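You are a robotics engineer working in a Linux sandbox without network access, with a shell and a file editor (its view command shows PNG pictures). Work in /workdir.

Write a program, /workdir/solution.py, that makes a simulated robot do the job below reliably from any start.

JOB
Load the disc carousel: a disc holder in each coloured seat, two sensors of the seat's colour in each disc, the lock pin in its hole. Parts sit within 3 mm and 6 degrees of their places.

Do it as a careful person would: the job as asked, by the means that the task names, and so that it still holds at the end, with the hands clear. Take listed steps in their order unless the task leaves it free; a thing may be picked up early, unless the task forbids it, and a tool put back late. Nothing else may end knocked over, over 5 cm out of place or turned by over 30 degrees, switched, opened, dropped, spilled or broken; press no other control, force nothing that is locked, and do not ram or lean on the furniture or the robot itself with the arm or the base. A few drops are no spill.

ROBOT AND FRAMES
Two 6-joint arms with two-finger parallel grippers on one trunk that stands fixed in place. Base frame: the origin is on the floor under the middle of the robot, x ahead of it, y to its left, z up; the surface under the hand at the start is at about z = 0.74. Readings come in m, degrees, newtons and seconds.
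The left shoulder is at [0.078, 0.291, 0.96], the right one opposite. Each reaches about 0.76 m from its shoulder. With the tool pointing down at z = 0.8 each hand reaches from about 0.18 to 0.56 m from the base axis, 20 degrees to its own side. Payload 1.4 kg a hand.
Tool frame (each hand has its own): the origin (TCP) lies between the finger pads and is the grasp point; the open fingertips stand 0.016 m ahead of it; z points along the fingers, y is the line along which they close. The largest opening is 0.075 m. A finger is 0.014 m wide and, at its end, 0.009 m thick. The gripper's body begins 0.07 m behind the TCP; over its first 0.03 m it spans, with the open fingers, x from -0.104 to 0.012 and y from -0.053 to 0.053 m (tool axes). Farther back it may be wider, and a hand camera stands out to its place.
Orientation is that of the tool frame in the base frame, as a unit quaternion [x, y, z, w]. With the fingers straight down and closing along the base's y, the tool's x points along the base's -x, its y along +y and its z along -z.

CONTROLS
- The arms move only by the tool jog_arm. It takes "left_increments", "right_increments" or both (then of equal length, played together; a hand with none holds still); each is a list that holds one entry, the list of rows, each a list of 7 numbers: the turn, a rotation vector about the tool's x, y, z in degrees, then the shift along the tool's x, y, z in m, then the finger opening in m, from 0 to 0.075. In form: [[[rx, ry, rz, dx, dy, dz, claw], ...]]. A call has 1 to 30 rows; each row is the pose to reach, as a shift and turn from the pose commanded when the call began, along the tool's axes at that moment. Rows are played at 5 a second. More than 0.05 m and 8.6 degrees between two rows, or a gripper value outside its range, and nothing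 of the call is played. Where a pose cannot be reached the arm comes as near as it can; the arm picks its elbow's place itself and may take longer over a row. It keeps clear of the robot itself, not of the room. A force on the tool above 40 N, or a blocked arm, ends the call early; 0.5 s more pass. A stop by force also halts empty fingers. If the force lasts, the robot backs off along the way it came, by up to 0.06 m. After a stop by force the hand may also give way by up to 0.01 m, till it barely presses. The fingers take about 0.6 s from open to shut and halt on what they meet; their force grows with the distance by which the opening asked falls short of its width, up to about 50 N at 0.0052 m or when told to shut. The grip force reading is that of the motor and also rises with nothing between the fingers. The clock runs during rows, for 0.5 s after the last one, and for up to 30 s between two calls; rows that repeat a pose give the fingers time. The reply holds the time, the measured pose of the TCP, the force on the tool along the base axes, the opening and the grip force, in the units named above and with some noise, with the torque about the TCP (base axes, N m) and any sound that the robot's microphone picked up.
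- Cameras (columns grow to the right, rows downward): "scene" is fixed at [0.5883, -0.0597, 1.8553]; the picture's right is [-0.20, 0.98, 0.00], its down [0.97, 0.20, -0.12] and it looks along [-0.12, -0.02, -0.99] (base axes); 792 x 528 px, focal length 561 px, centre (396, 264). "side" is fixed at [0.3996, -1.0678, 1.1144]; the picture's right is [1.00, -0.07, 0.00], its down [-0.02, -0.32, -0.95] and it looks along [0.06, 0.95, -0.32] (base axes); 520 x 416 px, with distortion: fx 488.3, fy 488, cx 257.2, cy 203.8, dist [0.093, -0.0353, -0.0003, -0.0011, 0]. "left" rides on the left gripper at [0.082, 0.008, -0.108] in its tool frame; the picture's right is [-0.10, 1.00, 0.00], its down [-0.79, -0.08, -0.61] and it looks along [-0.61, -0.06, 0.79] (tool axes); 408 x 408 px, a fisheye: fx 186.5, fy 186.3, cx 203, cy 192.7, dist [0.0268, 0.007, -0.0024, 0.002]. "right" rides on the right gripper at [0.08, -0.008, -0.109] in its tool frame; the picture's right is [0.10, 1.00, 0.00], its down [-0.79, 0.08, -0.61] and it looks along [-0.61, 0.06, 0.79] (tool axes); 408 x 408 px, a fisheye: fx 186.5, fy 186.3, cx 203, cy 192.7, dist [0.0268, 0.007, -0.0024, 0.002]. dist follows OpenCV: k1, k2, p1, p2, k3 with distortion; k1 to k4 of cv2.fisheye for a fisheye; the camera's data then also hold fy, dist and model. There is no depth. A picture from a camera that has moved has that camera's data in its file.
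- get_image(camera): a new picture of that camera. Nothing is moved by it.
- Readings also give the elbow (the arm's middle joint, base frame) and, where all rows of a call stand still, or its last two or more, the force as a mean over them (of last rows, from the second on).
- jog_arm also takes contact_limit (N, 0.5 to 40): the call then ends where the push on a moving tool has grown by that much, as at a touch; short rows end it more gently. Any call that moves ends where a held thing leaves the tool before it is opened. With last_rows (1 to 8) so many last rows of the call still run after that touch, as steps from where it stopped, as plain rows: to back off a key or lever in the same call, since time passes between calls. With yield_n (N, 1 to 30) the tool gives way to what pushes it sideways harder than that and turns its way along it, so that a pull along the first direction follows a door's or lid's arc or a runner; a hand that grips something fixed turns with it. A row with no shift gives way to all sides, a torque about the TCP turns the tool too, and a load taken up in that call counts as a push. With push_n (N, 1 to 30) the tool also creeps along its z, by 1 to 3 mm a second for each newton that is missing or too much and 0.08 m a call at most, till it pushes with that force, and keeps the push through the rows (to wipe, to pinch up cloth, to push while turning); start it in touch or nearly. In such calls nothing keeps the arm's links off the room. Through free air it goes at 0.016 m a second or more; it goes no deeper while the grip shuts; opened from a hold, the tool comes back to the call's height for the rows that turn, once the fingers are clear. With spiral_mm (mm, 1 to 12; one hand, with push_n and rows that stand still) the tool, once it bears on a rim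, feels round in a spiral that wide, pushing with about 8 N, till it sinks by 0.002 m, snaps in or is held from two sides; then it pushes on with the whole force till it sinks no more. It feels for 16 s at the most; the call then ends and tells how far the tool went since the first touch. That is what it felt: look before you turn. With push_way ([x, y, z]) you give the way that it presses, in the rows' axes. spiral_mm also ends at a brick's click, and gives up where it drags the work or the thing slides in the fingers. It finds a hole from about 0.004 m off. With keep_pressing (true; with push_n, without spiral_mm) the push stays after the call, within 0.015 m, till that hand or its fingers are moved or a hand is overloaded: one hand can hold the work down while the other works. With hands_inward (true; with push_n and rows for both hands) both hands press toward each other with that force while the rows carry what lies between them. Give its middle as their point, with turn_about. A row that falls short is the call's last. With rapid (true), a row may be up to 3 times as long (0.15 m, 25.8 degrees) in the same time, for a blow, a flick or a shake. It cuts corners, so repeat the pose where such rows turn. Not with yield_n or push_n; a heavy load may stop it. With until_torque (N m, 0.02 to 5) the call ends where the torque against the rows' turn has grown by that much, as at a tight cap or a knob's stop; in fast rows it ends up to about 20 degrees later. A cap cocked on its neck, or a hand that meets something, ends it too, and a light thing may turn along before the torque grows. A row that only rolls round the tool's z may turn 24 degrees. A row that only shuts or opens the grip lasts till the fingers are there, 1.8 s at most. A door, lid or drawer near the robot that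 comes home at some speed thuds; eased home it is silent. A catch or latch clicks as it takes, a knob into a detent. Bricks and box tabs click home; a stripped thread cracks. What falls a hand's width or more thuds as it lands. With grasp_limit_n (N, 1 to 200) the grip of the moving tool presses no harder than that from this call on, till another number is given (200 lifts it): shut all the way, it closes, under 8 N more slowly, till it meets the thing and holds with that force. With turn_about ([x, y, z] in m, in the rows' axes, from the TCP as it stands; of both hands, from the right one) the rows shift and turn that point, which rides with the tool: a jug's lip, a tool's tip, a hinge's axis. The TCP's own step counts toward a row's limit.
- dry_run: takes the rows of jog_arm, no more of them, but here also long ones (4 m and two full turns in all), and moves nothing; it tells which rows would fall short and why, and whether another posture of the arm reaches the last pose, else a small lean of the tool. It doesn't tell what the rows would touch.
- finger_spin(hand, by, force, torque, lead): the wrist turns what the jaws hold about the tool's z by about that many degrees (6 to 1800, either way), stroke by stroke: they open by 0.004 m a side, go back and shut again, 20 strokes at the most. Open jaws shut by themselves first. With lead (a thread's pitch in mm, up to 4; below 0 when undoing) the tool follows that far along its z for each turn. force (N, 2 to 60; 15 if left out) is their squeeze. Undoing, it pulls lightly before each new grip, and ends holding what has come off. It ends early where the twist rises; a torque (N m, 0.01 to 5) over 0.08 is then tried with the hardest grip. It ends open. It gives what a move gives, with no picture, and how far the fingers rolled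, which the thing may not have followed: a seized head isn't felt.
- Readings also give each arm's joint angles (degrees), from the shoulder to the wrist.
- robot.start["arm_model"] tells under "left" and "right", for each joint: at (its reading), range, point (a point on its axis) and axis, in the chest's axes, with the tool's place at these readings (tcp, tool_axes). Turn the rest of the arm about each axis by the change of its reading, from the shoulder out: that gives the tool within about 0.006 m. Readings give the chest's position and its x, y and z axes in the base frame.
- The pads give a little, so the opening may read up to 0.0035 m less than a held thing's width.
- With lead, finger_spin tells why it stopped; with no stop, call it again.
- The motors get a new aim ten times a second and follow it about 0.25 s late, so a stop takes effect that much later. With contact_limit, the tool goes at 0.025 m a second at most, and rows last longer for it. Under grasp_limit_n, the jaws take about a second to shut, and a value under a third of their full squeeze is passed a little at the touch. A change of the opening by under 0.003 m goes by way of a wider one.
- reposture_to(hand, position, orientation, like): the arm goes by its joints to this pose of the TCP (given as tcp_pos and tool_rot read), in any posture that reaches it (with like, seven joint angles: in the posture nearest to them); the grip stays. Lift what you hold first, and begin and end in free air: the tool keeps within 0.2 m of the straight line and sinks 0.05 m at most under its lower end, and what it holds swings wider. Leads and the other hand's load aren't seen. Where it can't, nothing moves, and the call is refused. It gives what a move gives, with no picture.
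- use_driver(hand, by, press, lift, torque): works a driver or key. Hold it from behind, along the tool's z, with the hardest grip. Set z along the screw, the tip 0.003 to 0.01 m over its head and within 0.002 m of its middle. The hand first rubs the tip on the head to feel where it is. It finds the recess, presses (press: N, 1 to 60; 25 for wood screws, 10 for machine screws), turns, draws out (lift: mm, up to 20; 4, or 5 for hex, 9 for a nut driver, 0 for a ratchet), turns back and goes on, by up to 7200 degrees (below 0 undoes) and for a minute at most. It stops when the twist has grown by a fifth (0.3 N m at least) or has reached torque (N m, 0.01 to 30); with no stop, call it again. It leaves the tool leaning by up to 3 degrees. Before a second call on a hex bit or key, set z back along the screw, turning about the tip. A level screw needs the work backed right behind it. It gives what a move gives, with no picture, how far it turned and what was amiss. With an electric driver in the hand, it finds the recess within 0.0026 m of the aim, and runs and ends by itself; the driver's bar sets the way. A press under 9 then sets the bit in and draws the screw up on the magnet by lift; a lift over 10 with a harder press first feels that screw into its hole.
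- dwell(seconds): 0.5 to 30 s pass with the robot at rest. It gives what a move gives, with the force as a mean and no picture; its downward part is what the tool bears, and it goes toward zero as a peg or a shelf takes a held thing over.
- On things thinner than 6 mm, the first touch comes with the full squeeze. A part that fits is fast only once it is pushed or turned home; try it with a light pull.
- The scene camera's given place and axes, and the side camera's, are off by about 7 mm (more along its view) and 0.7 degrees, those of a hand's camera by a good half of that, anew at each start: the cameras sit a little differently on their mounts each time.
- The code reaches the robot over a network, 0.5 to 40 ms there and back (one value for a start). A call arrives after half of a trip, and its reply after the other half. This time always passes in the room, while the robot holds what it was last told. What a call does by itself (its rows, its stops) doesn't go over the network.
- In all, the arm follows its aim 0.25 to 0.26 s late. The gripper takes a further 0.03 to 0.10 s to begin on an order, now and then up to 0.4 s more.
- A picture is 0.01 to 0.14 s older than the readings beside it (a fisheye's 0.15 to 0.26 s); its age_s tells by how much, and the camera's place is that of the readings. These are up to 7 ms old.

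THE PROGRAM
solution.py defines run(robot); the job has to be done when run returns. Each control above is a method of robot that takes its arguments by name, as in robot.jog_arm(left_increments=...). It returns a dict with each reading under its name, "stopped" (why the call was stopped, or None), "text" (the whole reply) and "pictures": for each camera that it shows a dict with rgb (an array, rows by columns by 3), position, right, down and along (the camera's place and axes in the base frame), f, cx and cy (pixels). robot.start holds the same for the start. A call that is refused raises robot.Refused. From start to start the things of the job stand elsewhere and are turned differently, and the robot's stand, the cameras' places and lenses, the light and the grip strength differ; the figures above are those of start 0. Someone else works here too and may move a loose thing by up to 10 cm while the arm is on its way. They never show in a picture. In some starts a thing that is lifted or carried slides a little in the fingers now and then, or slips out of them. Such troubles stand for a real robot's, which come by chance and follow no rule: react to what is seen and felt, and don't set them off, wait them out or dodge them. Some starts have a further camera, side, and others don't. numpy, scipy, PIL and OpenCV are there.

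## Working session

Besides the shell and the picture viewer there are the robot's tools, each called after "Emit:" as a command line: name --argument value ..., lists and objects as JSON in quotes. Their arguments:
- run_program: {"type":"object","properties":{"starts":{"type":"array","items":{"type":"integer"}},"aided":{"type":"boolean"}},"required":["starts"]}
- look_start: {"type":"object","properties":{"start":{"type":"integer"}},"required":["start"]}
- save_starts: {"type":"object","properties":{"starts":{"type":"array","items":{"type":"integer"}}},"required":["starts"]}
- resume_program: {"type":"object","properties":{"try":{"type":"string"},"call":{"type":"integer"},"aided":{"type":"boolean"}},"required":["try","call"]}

Start 0 reads:
time_s: 0.0
left_tcp_pos: [0.2908, 0.1635, 0.9762]
left_tool_rot: [0.002, 1.0, -0.002, 0.003]
left_contact_force: [0.2, 0.8, -0.3]
left_torque: [0.01, -0.01, 0.0]
left_width: 0.0751
left_gripper_force: 0.0
left_joint angles: [26.4, 7.3, 0.0, 97.6, 74.8, 90.0, 26.3]
left_elbow: [0.1072, 0.2774, 1.2216]
right_tcp_pos: [0.2717, -0.4491, 0.9756]
right_tool_rot: [0.003, 1.0, -0.007, 0.0]
right_contact_force: [0.8, 0.3, -1.0]
right_torque: [0.0, -0.02, -0.01]
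right_width: 0.075
right_gripper_force: 0.0
right_joint angles: [-29.9, 4.8, 0.0, 100.6, 74.2, 90.7, -29.6]
right_elbow: [0.0955, -0.3207, 1.223]
chest position: [-0.0001, -0.0, 0.96]
chest axes: [[1.0, 0.0, 0.0], [0.0, 1.0, 0.0], [0.0, 0.0, 1.0]]
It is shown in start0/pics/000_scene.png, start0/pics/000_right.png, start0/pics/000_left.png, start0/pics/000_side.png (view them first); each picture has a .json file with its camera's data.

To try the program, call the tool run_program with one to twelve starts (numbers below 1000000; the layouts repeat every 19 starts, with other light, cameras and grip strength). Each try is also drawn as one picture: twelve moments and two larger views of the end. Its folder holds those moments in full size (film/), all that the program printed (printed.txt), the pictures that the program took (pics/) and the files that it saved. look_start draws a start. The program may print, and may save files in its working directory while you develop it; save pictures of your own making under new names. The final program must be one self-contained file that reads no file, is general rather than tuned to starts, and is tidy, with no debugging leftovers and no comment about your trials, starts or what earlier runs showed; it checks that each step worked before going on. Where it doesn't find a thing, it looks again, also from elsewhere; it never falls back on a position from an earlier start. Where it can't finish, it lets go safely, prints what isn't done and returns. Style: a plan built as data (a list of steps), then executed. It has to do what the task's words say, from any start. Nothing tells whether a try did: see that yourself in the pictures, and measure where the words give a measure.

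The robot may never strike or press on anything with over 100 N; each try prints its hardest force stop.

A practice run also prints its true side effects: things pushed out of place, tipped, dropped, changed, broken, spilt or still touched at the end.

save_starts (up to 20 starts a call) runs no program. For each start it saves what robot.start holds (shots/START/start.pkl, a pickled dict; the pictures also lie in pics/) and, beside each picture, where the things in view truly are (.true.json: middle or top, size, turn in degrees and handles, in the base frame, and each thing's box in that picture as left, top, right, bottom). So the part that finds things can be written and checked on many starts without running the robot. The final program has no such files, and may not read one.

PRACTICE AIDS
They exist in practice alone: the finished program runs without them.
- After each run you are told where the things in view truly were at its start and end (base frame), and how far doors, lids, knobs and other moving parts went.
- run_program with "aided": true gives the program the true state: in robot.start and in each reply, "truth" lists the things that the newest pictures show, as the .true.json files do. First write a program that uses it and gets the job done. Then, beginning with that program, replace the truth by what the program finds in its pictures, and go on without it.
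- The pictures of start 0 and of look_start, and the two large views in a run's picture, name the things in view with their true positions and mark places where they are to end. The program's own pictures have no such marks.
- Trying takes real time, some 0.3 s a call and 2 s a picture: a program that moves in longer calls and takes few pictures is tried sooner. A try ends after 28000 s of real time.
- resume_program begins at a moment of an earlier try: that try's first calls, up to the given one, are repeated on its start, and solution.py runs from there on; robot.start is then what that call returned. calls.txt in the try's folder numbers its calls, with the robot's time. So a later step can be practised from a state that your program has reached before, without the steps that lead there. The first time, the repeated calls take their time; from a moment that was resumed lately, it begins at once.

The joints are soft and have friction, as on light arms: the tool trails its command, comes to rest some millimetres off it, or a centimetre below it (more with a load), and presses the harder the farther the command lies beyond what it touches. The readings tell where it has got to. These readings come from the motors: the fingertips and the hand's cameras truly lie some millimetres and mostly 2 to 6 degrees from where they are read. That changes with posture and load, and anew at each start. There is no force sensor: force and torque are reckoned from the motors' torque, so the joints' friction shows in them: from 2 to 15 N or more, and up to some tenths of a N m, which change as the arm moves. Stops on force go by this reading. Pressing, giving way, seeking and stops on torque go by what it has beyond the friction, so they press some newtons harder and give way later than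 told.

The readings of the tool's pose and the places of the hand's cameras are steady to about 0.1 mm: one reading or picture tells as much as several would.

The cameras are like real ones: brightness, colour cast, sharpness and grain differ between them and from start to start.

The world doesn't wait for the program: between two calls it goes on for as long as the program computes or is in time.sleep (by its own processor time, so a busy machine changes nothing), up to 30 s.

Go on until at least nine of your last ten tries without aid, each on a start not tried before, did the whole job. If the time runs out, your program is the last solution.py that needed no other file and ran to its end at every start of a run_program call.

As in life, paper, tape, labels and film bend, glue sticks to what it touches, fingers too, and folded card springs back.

```bash
cd /workdir; ls -laR . | head -50; cat start0/pics/*.json; nproc; free -g; python3 -c "import cv2, numpy, scipy, sys; print(cv2.__version__, numpy.__version__, scipy.__version__, sys.version)"; pip list 2>/dev/null
```

```text
.:
total 16
drwxr-xr-x  4 agent agent 4096 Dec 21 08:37 .
drwxr-xr-x 22 root  root  4096 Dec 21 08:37 ..
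drwxr-xr-x  2 agent agent 4096 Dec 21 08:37 pics
drwxr-xr-x  3 agent agent 4096 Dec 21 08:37 start0

./pics:
total 8
drwxr-xr-x 2 agent agent 4096 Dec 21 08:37 .
drwxr-xr-x 4 agent agent 4096 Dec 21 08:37 ..

./start0:
total 12
drwxr-xr-x 3 agent agent 4096 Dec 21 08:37 .
drwxr-xr-x 4 agent agent 4096 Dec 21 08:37 ..
drwxr-xr-x 2 agent agent 4096 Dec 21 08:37 pics

./start0/pics:
total 1308
drwxr-xr-x 2 agent agent   4096 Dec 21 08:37 .
drwxr-xr-x 3 agent agent   4096 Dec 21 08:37 ..
-rw-r--r-- 1 agent agent    272 Jan  1  1970 000_left.json
-rw-r--r-- 1 agent agent 227027 Jan  1  1970 000_left.png
-rw-r--r-- 1 agent agent    273 Jan  1  1970 000_right.json
-rw-r--r-- 1 agent agent 224474 Jan  1  1970 000_right.png
-rw-r--r-- 1 agent agent    196 Jan  1  1970 000_scene.json
-rw-r--r-- 1 agent agent 547150 Jan  1  1970 000_scene.png
-rw-r--r-- 1 agent agent    277 Jan  1  1970 000_side.json
-rw-r--r-- 1 agent agent 307507 Jan  1  1970 000_side.png
{"position": [0.208, 0.1717, 1.0832], "right": [0.0995, 0.995, -0.0039], "down": [0.7835, -0.0759, 0.6167], "along": [0.6133, -0.0644, -0.7872], "f": 186.5, "cx": 203.0, "cy": 192.7, "fy": 186.3, "dist": [0.0268, 0.007, -0.0024, 0.002], "model": "fisheye", "age_s": 0.192}{"position": [0.1922, -0.4553, 1.0863], "right": [-0.0937, 0.9955, -0.0155], "down": [0.7868, 0.0835, 0.6116], "along": [0.6101, 0.0451, -0.791], "f": 186.5, "cx": 203.0, "cy": 192.7, "fy": 186.3, "dist": [0.0268, 0.007, -0.0024, 0.002], "model": "fisheye", "age_s": 0.193}{"position": [0.5883, -0.0597, 1.8553], "right": [-0.1969, 0.9804, 0.0], "down": [0.9736, 0.1956, -0.118], "along": [-0.1157, -0.0232, -0.993], "f": 561.2, "cx": 396.0, "cy": 264.0, "age_s": 0.07}{"position": [0.3996, -1.0678, 1.1144], "right": [0.9977, -0.068, 0.0], "down": [-0.0215, -0.3158,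 -0.9486], "along": [0.0645, 0.9464, -0.3165], "f": 488.3, "cx": 257.2, "cy": 203.8, "fy": 488.0, "dist": [0.093, -0.0353, -0.0003, -0.0011, 0], "model": "radial", "age_s": 0.073}2
               total        used        free      shared  buff/cache   available
Mem:               3           0           3           0           0           3
Swap:              0           0           0
4.12.0 2.3.5 1.16.1 3.13.15 (main, Aug  5 2026, 12:25:43) [GCC 15.3.0]
```

View /workdir/start0/pics/000_scene.png

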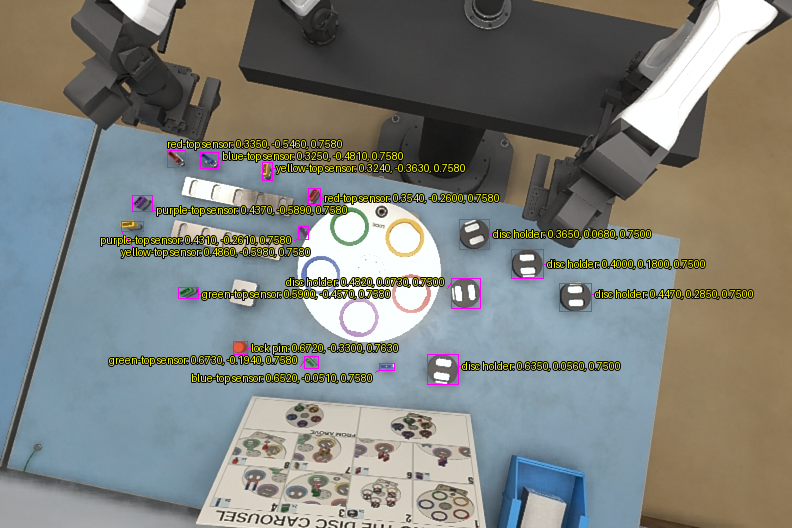

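View /workdir/start0/pics/000_right.png

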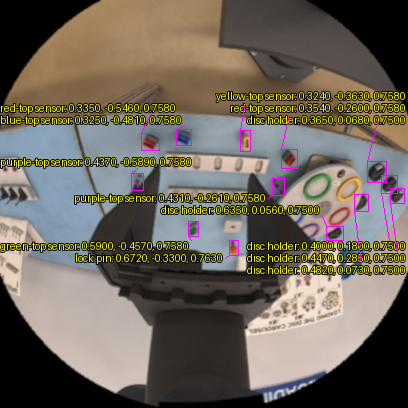

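View /workdir/start0/pics/000_left.png

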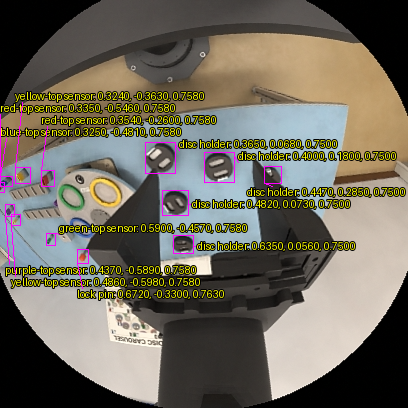

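View /workdir/start0/pics/000_side.png

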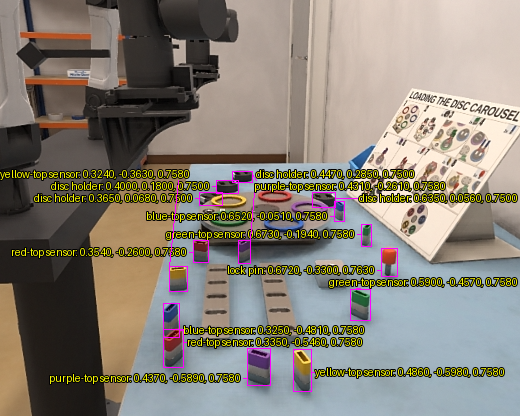

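Emit:
save_starts --starts '[0,1,2,3,4,5,6,7,8,9,10,11,12,13,14,15,16,17,18]'

```text
shots/0: start.pkl, pics/000_scene.true.json, pics/000_right.true.json, pics/000_left.true.json, pics/000_side.true.json
shots/1: start.pkl, pics/000_scene.true.json, pics/000_right.true.json, pics/000_left.true.json, pics/000_side.true.json
shots/2: start.pkl, pics/000_scene.true.json, pics/000_right.true.json, pics/000_left.true.json, pics/000_side.true.json
shots/3: start.pkl, pics/000_scene.true.json, pics/000_right.true.json, pics/000_left.true.json, pics/000_side.true.json
shots/4: start.pkl, pics/000_scene.true.json, pics/000_right.true.json, pics/000_left.true.json, pics/000_side.true.json
shots/5: start.pkl, pics/000_scene.true.json, pics/000_right.true.json, pics/000_left.true.json, pics/000_side.true.json
shots/6: start.pkl, pics/000_scene.true.json, pics/000_right.true.json, pics/000_left.true.json, pics/000_side.true.json
shots/7: start.pkl, pics/000_scene.true.json, pics/000_right.true.json, pics/000_left.true.json, pics/000_side.true.json
shots/8: start.pkl, pics/000_scene.true.json, pics/000_right.true.json, pics/000_left.true.json, pics/000_side.true.json
shots/9: start.pkl, pics/000_scene.true.json, pics/000_right.true.json, pics/000_left.true.json, pics/000_side.true.json
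shots/10: start.pkl, pics/000_scene.true.json, pics/000_right.true.json, pics/000_left.true.json, pics/000_side.true.json
shots/11: start.pkl, pics/000_scene.true.json, pics/000_right.true.json, pics/000_left.true.json, pics/000_side.true.json
shots/12: start.pkl, pics/000_scene.true.json, pics/000_right.true.json, pics/000_left.true.json, pics/000_side.true.json
shots/13: start.pkl, pics/000_scene.true.json, pics/000_right.true.json, pics/000_left.true.json, pics/000_side.true.json
shots/14: start.pkl, pics/000_scene.true.json, pics/000_right.true.json, pics/000_left.true.json, pics/000_side.true.json
shots/15: start.pkl, pics/000_scene.true.json, pics/000_right.true.json, pics/000_left.true.json, pics/000_side.true.json
shots/16: start.pkl, pics/000_scene.true.json, pics/000_right.true.json, pics/000_left.true.json, pics/000_side.true.json
shots/17: start.pkl, pics/000_scene.true.json, pics/000_right.true.json, pics/000_left.true.json, pics/000_side.true.json
shots/18: start.pkl, pics/000_scene.true.json, pics/000_right.true.json, pics/000_left.true.json, pics/000_side.true.json
```

```bash
cd /workdir; ls -R shots/0; cat shots/0/pics/000_scene.true.json; echo; python3 -c "
import pickle,numpy as np
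d=pickle.load(open('shots/0/start.pkl','rb'))
for k,v in d.items():
    if k=='pictures':
        for c,p in v.items(): print(c,{a:(b if a!='rgb' else b.shape) for a,b in p.items()})
    else: print(k,':',v)
"
```

```text
shots/0:
pics
start.pkl

shots/0/pics:
000_left.json
000_left.png
000_left.true.json
000_right.json
000_right.png
000_right.true.json
000_scene.json
000_scene.png
000_scene.true.json
000_side.json
000_side.png
000_side.true.json
{"time_s": 0.0, "things": [{"name": "disc holder", "centre": [0.4, 0.18, 0.75], "size": [0.058, 0.054, 0.02], "yaw": 104.0, "tilt": 0, "foot_top_z": [0.74, 0.76], "box": [511, 249, 543, 278]}, {"name": "green-top sensor", "centre": [0.673, -0.194, 0.758], "size": [0.028, 0.011, 0.036], "yaw": -121.0, "tilt": 0, "foot_top_z": [0.74, 0.776], "box": [304, 356, 318, 368]}, {"name": "green-top sensor", "centre": [0.59, -0.457, 0.758], "size": [0.028, 0.011, 0.036], "yaw": 131.0, "tilt": 0, "foot_top_z": [0.74, 0.776], "box": [178, 287, 198, 298]}, {"name": "disc holder", "centre": [0.365, 0.068, 0.75], "size": [0.058, 0.054, 0.02], "yaw": -58.0, "tilt": 0, "foot_top_z": [0.74, 0.76], "box": [459, 219, 489, 249]}, {"name": "blue-top sensor", "centre": [0.652, -0.051, 0.758], "size": [0.028, 0.011, 0.036], "yaw": 102.0, "tilt": 0, "foot_top_z": [0.74, 0.776], "box": [379, 363, 394, 370]}, {"name": "blue-top sensor", "centre": [0.325, -0.481, 0.758], "size": [0.028, 0.011, 0.036], "yaw": 67.0, "tilt": 0, "foot_top_z": [0.74, 0.776], "box": [200, 152, 218, 168]}, {"name": "disc holder", "centre": [0.447, 0.285, 0.75], "size": [0.058, 0.054, 0.02], "yaw": -76.0, "tilt": 0, "foot_top_z": [0.74, 0.76], "box": [559, 283, 591, 311]}, {"name": "purple-top sensor", "centre": [0.431, -0.261, 0.758], "size": [0.028, 0.011, 0.036], "yaw": -131.0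, "tilt": 0, "foot_top_z": [0.74, 0.776], "box": [298, 226, 308, 239]}, {"name": "purple-top sensor", "centre": [0.437, -0.589, 0.758], "size": [0.028, 0.011, 0.036], "yaw": -29.0, "tilt": 0, "foot_top_z": [0.74, 0.776], "box": [132, 195, 152, 211]}, {"name": "disc holder", "centre": [0.635, 0.056, 0.75], "size": [0.058, 0.054, 0.02], "yaw": 93.0, "tilt": 0, "foot_top_z": [0.74, 0.76], "box": [427, 354, 458, 384]}, {"name": "red-top sensor", "centre": [0.354, -0.26, 0.758], "size": [0.028, 0.011, 0.036], "yaw": -22.0, "tilt": 0, "foot_top_z": [0.74, 0.776], "box": [308, 188, 320, 204]}, {"name": "red-top sensor", "centre": [0.335, -0.546, 0.758], "size": [0.028, 0.011, 0.036], "yaw": 58.0, "tilt": 0, "foot_top_z": [0.74, 0.776], "box": [167, 150, 185, 167]}, {"name": "disc holder", "centre": [0.482, 0.073, 0.75], "size": [0.058, 0.054, 0.02], "yaw": 17.0, "tilt": 0, "foot_top_z": [0.74, 0.76], "box": [451, 278, 480, 308]}, {"name": "yellow-top sensor", "centre": [0.486, -0.598, 0.758], "size": [0.028, 0.011, 0.036], "yaw": -72.0, "tilt": 0, "foot_top_z": [0.74, 0.776], "box": [121, 221, 143, 231]}, {"name": "yellow-top sensor", "centre": [0.324, -0.363, 0.758], "size": [0.028, 0.011, 0.036], "yaw": 8.0, "tilt": 0, "foot_top_z": [0.74, 0.776], "box": [262, 162, 272, 180]}, {"name": "lock pin", "centre": [0.672, -0.33, 0.763], "size": [0.023, 0.023, 0.046], "yaw": -100.0, "tilt": 0, "foot_top_z": [0.74, 0.786], "box": [233, 341, 247, 354]}]}
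stopped : None
text : time_s: 0.0
left_tcp_pos: [0.2908, 0.1635, 0.9762]
left_tool_rot: [0.002, 1.0, -0.002, 0.003]
left_contact_force: [0.2, 0.8, -0.3]
left_torque: [0.01, -0.01, 0.0]
left_width: 0.0751
left_gripper_force: 0.0
left_joint angles: [26.4, 7.3, 0.0, 97.6, 74.8, 90.0, 26.3]
left_elbow: [0.1072, 0.2774, 1.2216]
right_tcp_pos: [0.2717, -0.4491, 0.9756]
right_tool_rot: [0.003, 1.0, -0.007, 0.0]
right_contact_force: [0.8, 0.3, -1.0]
right_torque: [0.0, -0.02, -0.01]
right_width: 0.075
right_gripper_force: 0.0
right_joint angles: [-29.9, 4.8, 0.0, 100.6, 74.2, 90.7, -29.6]
right_elbow: [0.0955, -0.3207, 1.223]
chest position: [-0.0001, -0.0, 0.96]
chest axes: [[1.0, 0.0, 0.0], [0.0, 1.0, 0.0], [0.0, 0.0, 1.0]]
time_s : 0.0
left_tcp_pos : [0.2908, 0.1635, 0.9762]
left_tool_rot : [0.002, 1.0, -0.002, 0.003]
left_contact_force : [0.2, 0.8, -0.3]
left_torque : [0.01, -0.01, 0.0]
left_width : 0.0751
left_gripper_force : 0.0
left_joint angles : [26.4, 7.3, 0.0, 97.6, 74.8, 90.0, 26.3]
left_elbow : [0.1072, 0.2774, 1.2216]
right_tcp_pos : [0.2717, -0.4491, 0.9756]
right_tool_rot : [0.003, 1.0, -0.007, 0.0]
right_contact_force : [0.8, 0.3, -1.0]
right_torque : [0.0, -0.02, -0.01]
right_width : 0.075
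right_gripper_force : 0.0
right_joint angles : [-29.9, 4.8, 0.0, 100.6, 74.2, 90.7, -29.6]
right_elbow : [0.0955, -0.3207, 1.223]
chest position : [-0.0001, -0.0, 0.96]
chest axes : [[1.0, 0.0, 0.0], [0.0, 1.0, 0.0], [0.0, 0.0, 1.0]]
scene {'position': array([ 0.5883, -0.0597,  1.8553]), 'right': array([-0.1969,  0.9804,  0.    ]), 'down': array([ 0.9736,  0.1956, -0.118 ]), 'along': array([-0.1157, -0.0232, -0.993 ]), 'f': 561.2, 'cx': 396.0, 'cy': 264.0, 'age_s': 0.07, 'rgb': (528, 792, 3)}
right {'position': array([ 0.1922, -0.4553,  1.0863]), 'right': array([-0.0937,  0.9955, -0.0155]), 'down': array([0.7868, 0.0835, 0.6116]), 'along': array([ 0.6101,  0.0451, -0.791 ]), 'f': 186.5, 'cx': 203.0, 'cy': 192.7, 'fy': 186.3, 'dist': array([ 0.0268,  0.007 , -0.0024,  0.002 ]), 'model': 'fisheye', 'age_s': 0.193, 'rgb': (408, 408, 3)}
left {'position': array([0.208 , 0.1717, 1.0832]), 'right': array([ 0.0995,  0.995 , -0.0039]), 'down': array([ 0.7835, -0.0759,  0.6167]), 'along': array([ 0.6133, -0.0644, -0.7872]), 'f': 186.5, 'cx': 203.0, 'cy': 192.7, 'fy': 186.3, 'dist': array([ 0.0268,  0.007 , -0.0024,  0.002 ]), 'model': 'fisheye', 'age_s': 0.192, 'rgb': (408, 408, 3)}
side {'position': array([ 0.3996, -1.0678,  1.1144]), 'right': array([ 0.9977, -0.068 ,  0.    ]), 'down': array([-0.0215, -0.3158, -0.9486]), 'along': array([ 0.0645,  0.9464, -0.3165]), 'f': 488.3, 'cx': 257.2, 'cy': 203.8, 'fy': 488.0, 'dist': array([ 0.093 , -0.0353, -0.0003, -0.0011,  0.    ]), 'model': 'radial', 'age_s': 0.073, 'rgb': (416, 520, 3)}
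arm_model : {'left': {'at': [26.44, 7.28, 0.0, 97.64, 74.77, 89.96, 26.26], 'range': [[-148.0, 173.0], [-88.0, 118.0], [0.0, 0.0], [2.0, 175.0], [-88.0, 88.0], [2.0, 178.0], [-118.0, 118.0]], 'point': [[0.06, 0.3, -0.0409], [0.0779, 0.2911, 0.0], [0.0779, 0.2911, 0.0], [0.1078, 0.2762, 0.2619], [0.3337, 0.1639, 0.2568], [0.3694, 0.1461, 0.183], [0.3342, 0.1636, 0.1475]], 'axis': [[0.0, 0.0, -1.0], [0.4453, 0.8954, 0.0], [0.0, 0.0, 0.0], [0.4453, 0.8954, 0.0], [0.4453, 0.8954, 0.0], [0.8954, -0.4453, 0.0055], [-0.0046, 0.003, 1.0]], 'slides': [False, False, False, False, False, False, False], 'tcp': [0.2908, 0.1634, 0.0163], 'tool_axes': [[-1.0, 0.0031, -0.0046], [0.0031, 1.0, -0.003], [0.0046, -0.003, -1.0]]}, 'right': {'at': [-29.89, 4.83, 0.0, 100.56, 74.22, 90.69, -29.63], 'range': [[-148.0, 173.0], [-88.0, 118.0], [0.0, 0.0], [2.0, 175.0], [-88.0, 88.0], [2.0, 178.0], [-118.0, 118.0]], 'point': [[0.06, -0.3, -0.0409], [0.0774, -0.3099, 0.0], [0.0774, -0.3099, 0.0], [0.0966, -0.321, 0.2631], [0.3152, -0.4467, 0.2559], [0.3499, -0.4666, 0.1822], [0.3156, -0.4474, 0.1466]], 'axis': [[0.0, 0.0, 1.0], [0.4984, 0.867, 0.0], [0.0, 0.0, 0.0], [0.4984, 0.867, 0.0], [0.4984, 0.867, 0.0], [-0.8669, 0.4984, -0.0069], [-0.0001, -0.0139, -0.9999]], 'slides': [False, False, False, False, False, False, False], 'tcp': [0.2716, -0.4491, 0.0156], 'tool_axes': [[-1.0, 0.0047, 0.0], [0.0047, 0.9999, -0.0139], [-0.0001, -0.0139, -0.9999]]}}
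```

```bash
cd /workdir; mkdir -p tmp; python3 -c "
import pickle,numpy as np,cv2
def sv(n,im): cv2.imwrite('tmp/'+n,im[...,::-1])
d=pickle.load(open('shots/0/start.pkl','rb'))
s=d['pictures']['scene']['rgb']
sv('a.png',cv2.resize(s[130:400,110:620],None,fx=3,fy=3,interpolation=cv2.INTER_CUBIC))
sv('b.png',cv2.resize(s[380:,180:500][::-1,::-1],None,fx=5,fy=5,interpolation=cv2.INTER_CUBIC))
s=d['pictures']['side']['rgb']
sv('c.png',cv2.resize(s[80:,120:],None,fx=4,fy=4,interpolation=cv2.INTER_CUBIC))
ims=[]
for i in range(19):
    d=pickle.load(open(f'shots/{i}/start.pkl','rb'))
    ims.append(d['pictures']['scene']['rgb'])
    print(i,d['pictures'].keys(),d['pictures']['scene']['position'],d['pictures']['scene']['f'],ims[-1].shape,d['left_tcp_pos'],d['right_tcp_pos'],d['chest position'])
for k in range(5):
    x=ims[4*k:4*k+4]
    while len(x)<4: x.append(x[0]*0)
    sv(f'm{k}.png',np.vstack([np.hstack(x[:2]),np.hstack(x[2:])]))
"
```

```text
0 dict_keys(['scene', 'right', 'left', 'side']) [ 0.5883 -0.0597  1.8553] 561.2 (528, 792, 3) [0.2908, 0.1635, 0.9762] [0.2717, -0.4491, 0.9756] [-0.0001, -0.0, 0.96]
1 dict_keys(['scene', 'right', 'left', 'side']) [0.0085 0.0117 1.822 ] 725.3 (528, 792, 3) [0.2856, 0.2741, 0.9755] [0.3056, -0.3915, 0.9734] [-0.0001, 0.0, 0.96]
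2 dict_keys(['scene', 'right', 'left', 'side']) [0.2425 0.1545 1.8539] 671.8 (528, 792, 3) [0.3156, 0.2359, 1.0312] [0.2976, -0.399, 0.9741] [-0.0, -0.0001, 0.9601]
3 dict_keys(['scene', 'right', 'left', 'side']) [0.0765 0.0363 1.8251] 545.6 (528, 792, 3) [0.343, 0.1944, 0.9771] [0.2788, -0.4423, 0.9745] [0.0001, 0.0, 0.96]
4 dict_keys(['scene', 'right', 'left', 'side']) [ 0.4222 -0.3371  1.8667] 514.2 (528, 792, 3) [0.3153, 0.1062, 0.9776] [0.2615, -0.4626, 0.9748] [0.0, 0.0, 0.96]
5 dict_keys(['scene', 'right', 'left', 'side']) [ 0.5868 -0.4228  1.8016] 452.1 (528, 792, 3) [0.3079, 0.1329, 0.9767] [0.2636, -0.4595, 0.9746] [-0.0002, 0.0001, 0.9602]
6 dict_keys(['scene', 'right', 'left', 'side']) [0.0022 0.0941 1.8289] 621.1 (528, 792, 3) [0.3283, 0.2739, 0.976] [0.2973, -0.4049, 0.9742] [0.0002, -0.0, 0.96]
7 dict_keys(['scene', 'right', 'left', 'side']) [ 0.2072 -0.4175  1.8517] 442.5 (528, 792, 3) [0.2604, 0.0867, 1.008] [0.2416, -0.487, 1.03] [0.0001, 0.0001, 0.9601]
8 dict_keys(['scene', 'right', 'left', 'side']) [-0.0678  0.1824  2.1831] 725.3 (528, 792, 3) [0.317, 0.2351, 0.9759] [0.2982, -0.4091, 0.9735] [0.0001, 0.0, 0.96]
9 dict_keys(['scene', 'right', 'left', 'side']) [0.2564 0.2496 1.8493] 539.0 (528, 792, 3) [0.3035, 0.2508, 0.976] [0.2922, -0.4183, 0.9742] [-0.0, -0.0001, 0.96]
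10 dict_keys(['scene', 'right', 'left', 'side']) [ 0.0893 -0.03    1.825 ] 632.9 (528, 792, 3) [0.3354, 0.207, 0.9766] [0.2793, -0.4411, 0.9751] [-0.0, -0.0, 0.96]
11 dict_keys(['scene', 'right', 'left', 'side']) [ 0.2057 -0.3536  1.7827] 689.0 (528, 792, 3) [0.2852, 0.2744, 1.0175] [0.3067, -0.3819, 0.9742] [0.0001, -0.0001, 0.9599]
12 dict_keys(['scene', 'right', 'left', 'side']) [ 0.1003 -0.0681  1.8055] 677.0 (528, 792, 3) [0.3158, 0.238, 0.9757] [0.2863, -0.4279, 1.0153] [0.0001, -0.0001, 0.96]
13 dict_keys(['scene', 'right', 'left', 'side']) [0.1935 0.0065 1.8475] 494.3 (528, 792, 3) [0.3663, 0.217, 0.9767] [0.2858, -0.4306, 1.0066] [-0.0001, -0.0001, 0.9599]
14 dict_keys(['scene', 'right', 'left', 'side']) [0.0717 0.1963 1.8107] 658.9 (528, 792, 3) [0.3069, 0.2484, 1.0324] [0.2934, -0.4105, 0.9739] [0.0001, -0.0001, 0.96]
15 dict_keys(['scene', 'right', 'left', 'side']) [ 0.0203 -0.1054  1.787 ] 696.4 (528, 792, 3) [0.3056, 0.1373, 0.9768] [0.271, -0.4488, 1.0091] [0.0001, -0.0001, 0.9601]
16 dict_keys(['scene', 'right', 'left', 'side']) [ 0.284  -0.3739  2.2427] 610.3 (528, 792, 3) [0.3138, 0.1178, 0.9762] [0.261, -0.4634, 0.9739] [0.0, 0.0, 0.96]
17 dict_keys(['scene', 'right', 'left', 'side']) [ 0.4449 -0.3317  1.8968] 412.1 (528, 792, 3) [0.3509, 0.2986, 0.9761] [0.2923, -0.4166, 0.9735] [-0.0, -0.0, 0.96]
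18 dict_keys(['scene', 'right', 'left', 'side']) [ 0.1648 -0.0216  1.8607] 456.1 (528, 792, 3) [0.2948, 0.1594, 0.976] [0.2783, -0.438, 0.9744] [-0.0, 0.0001, 0.9601]
```

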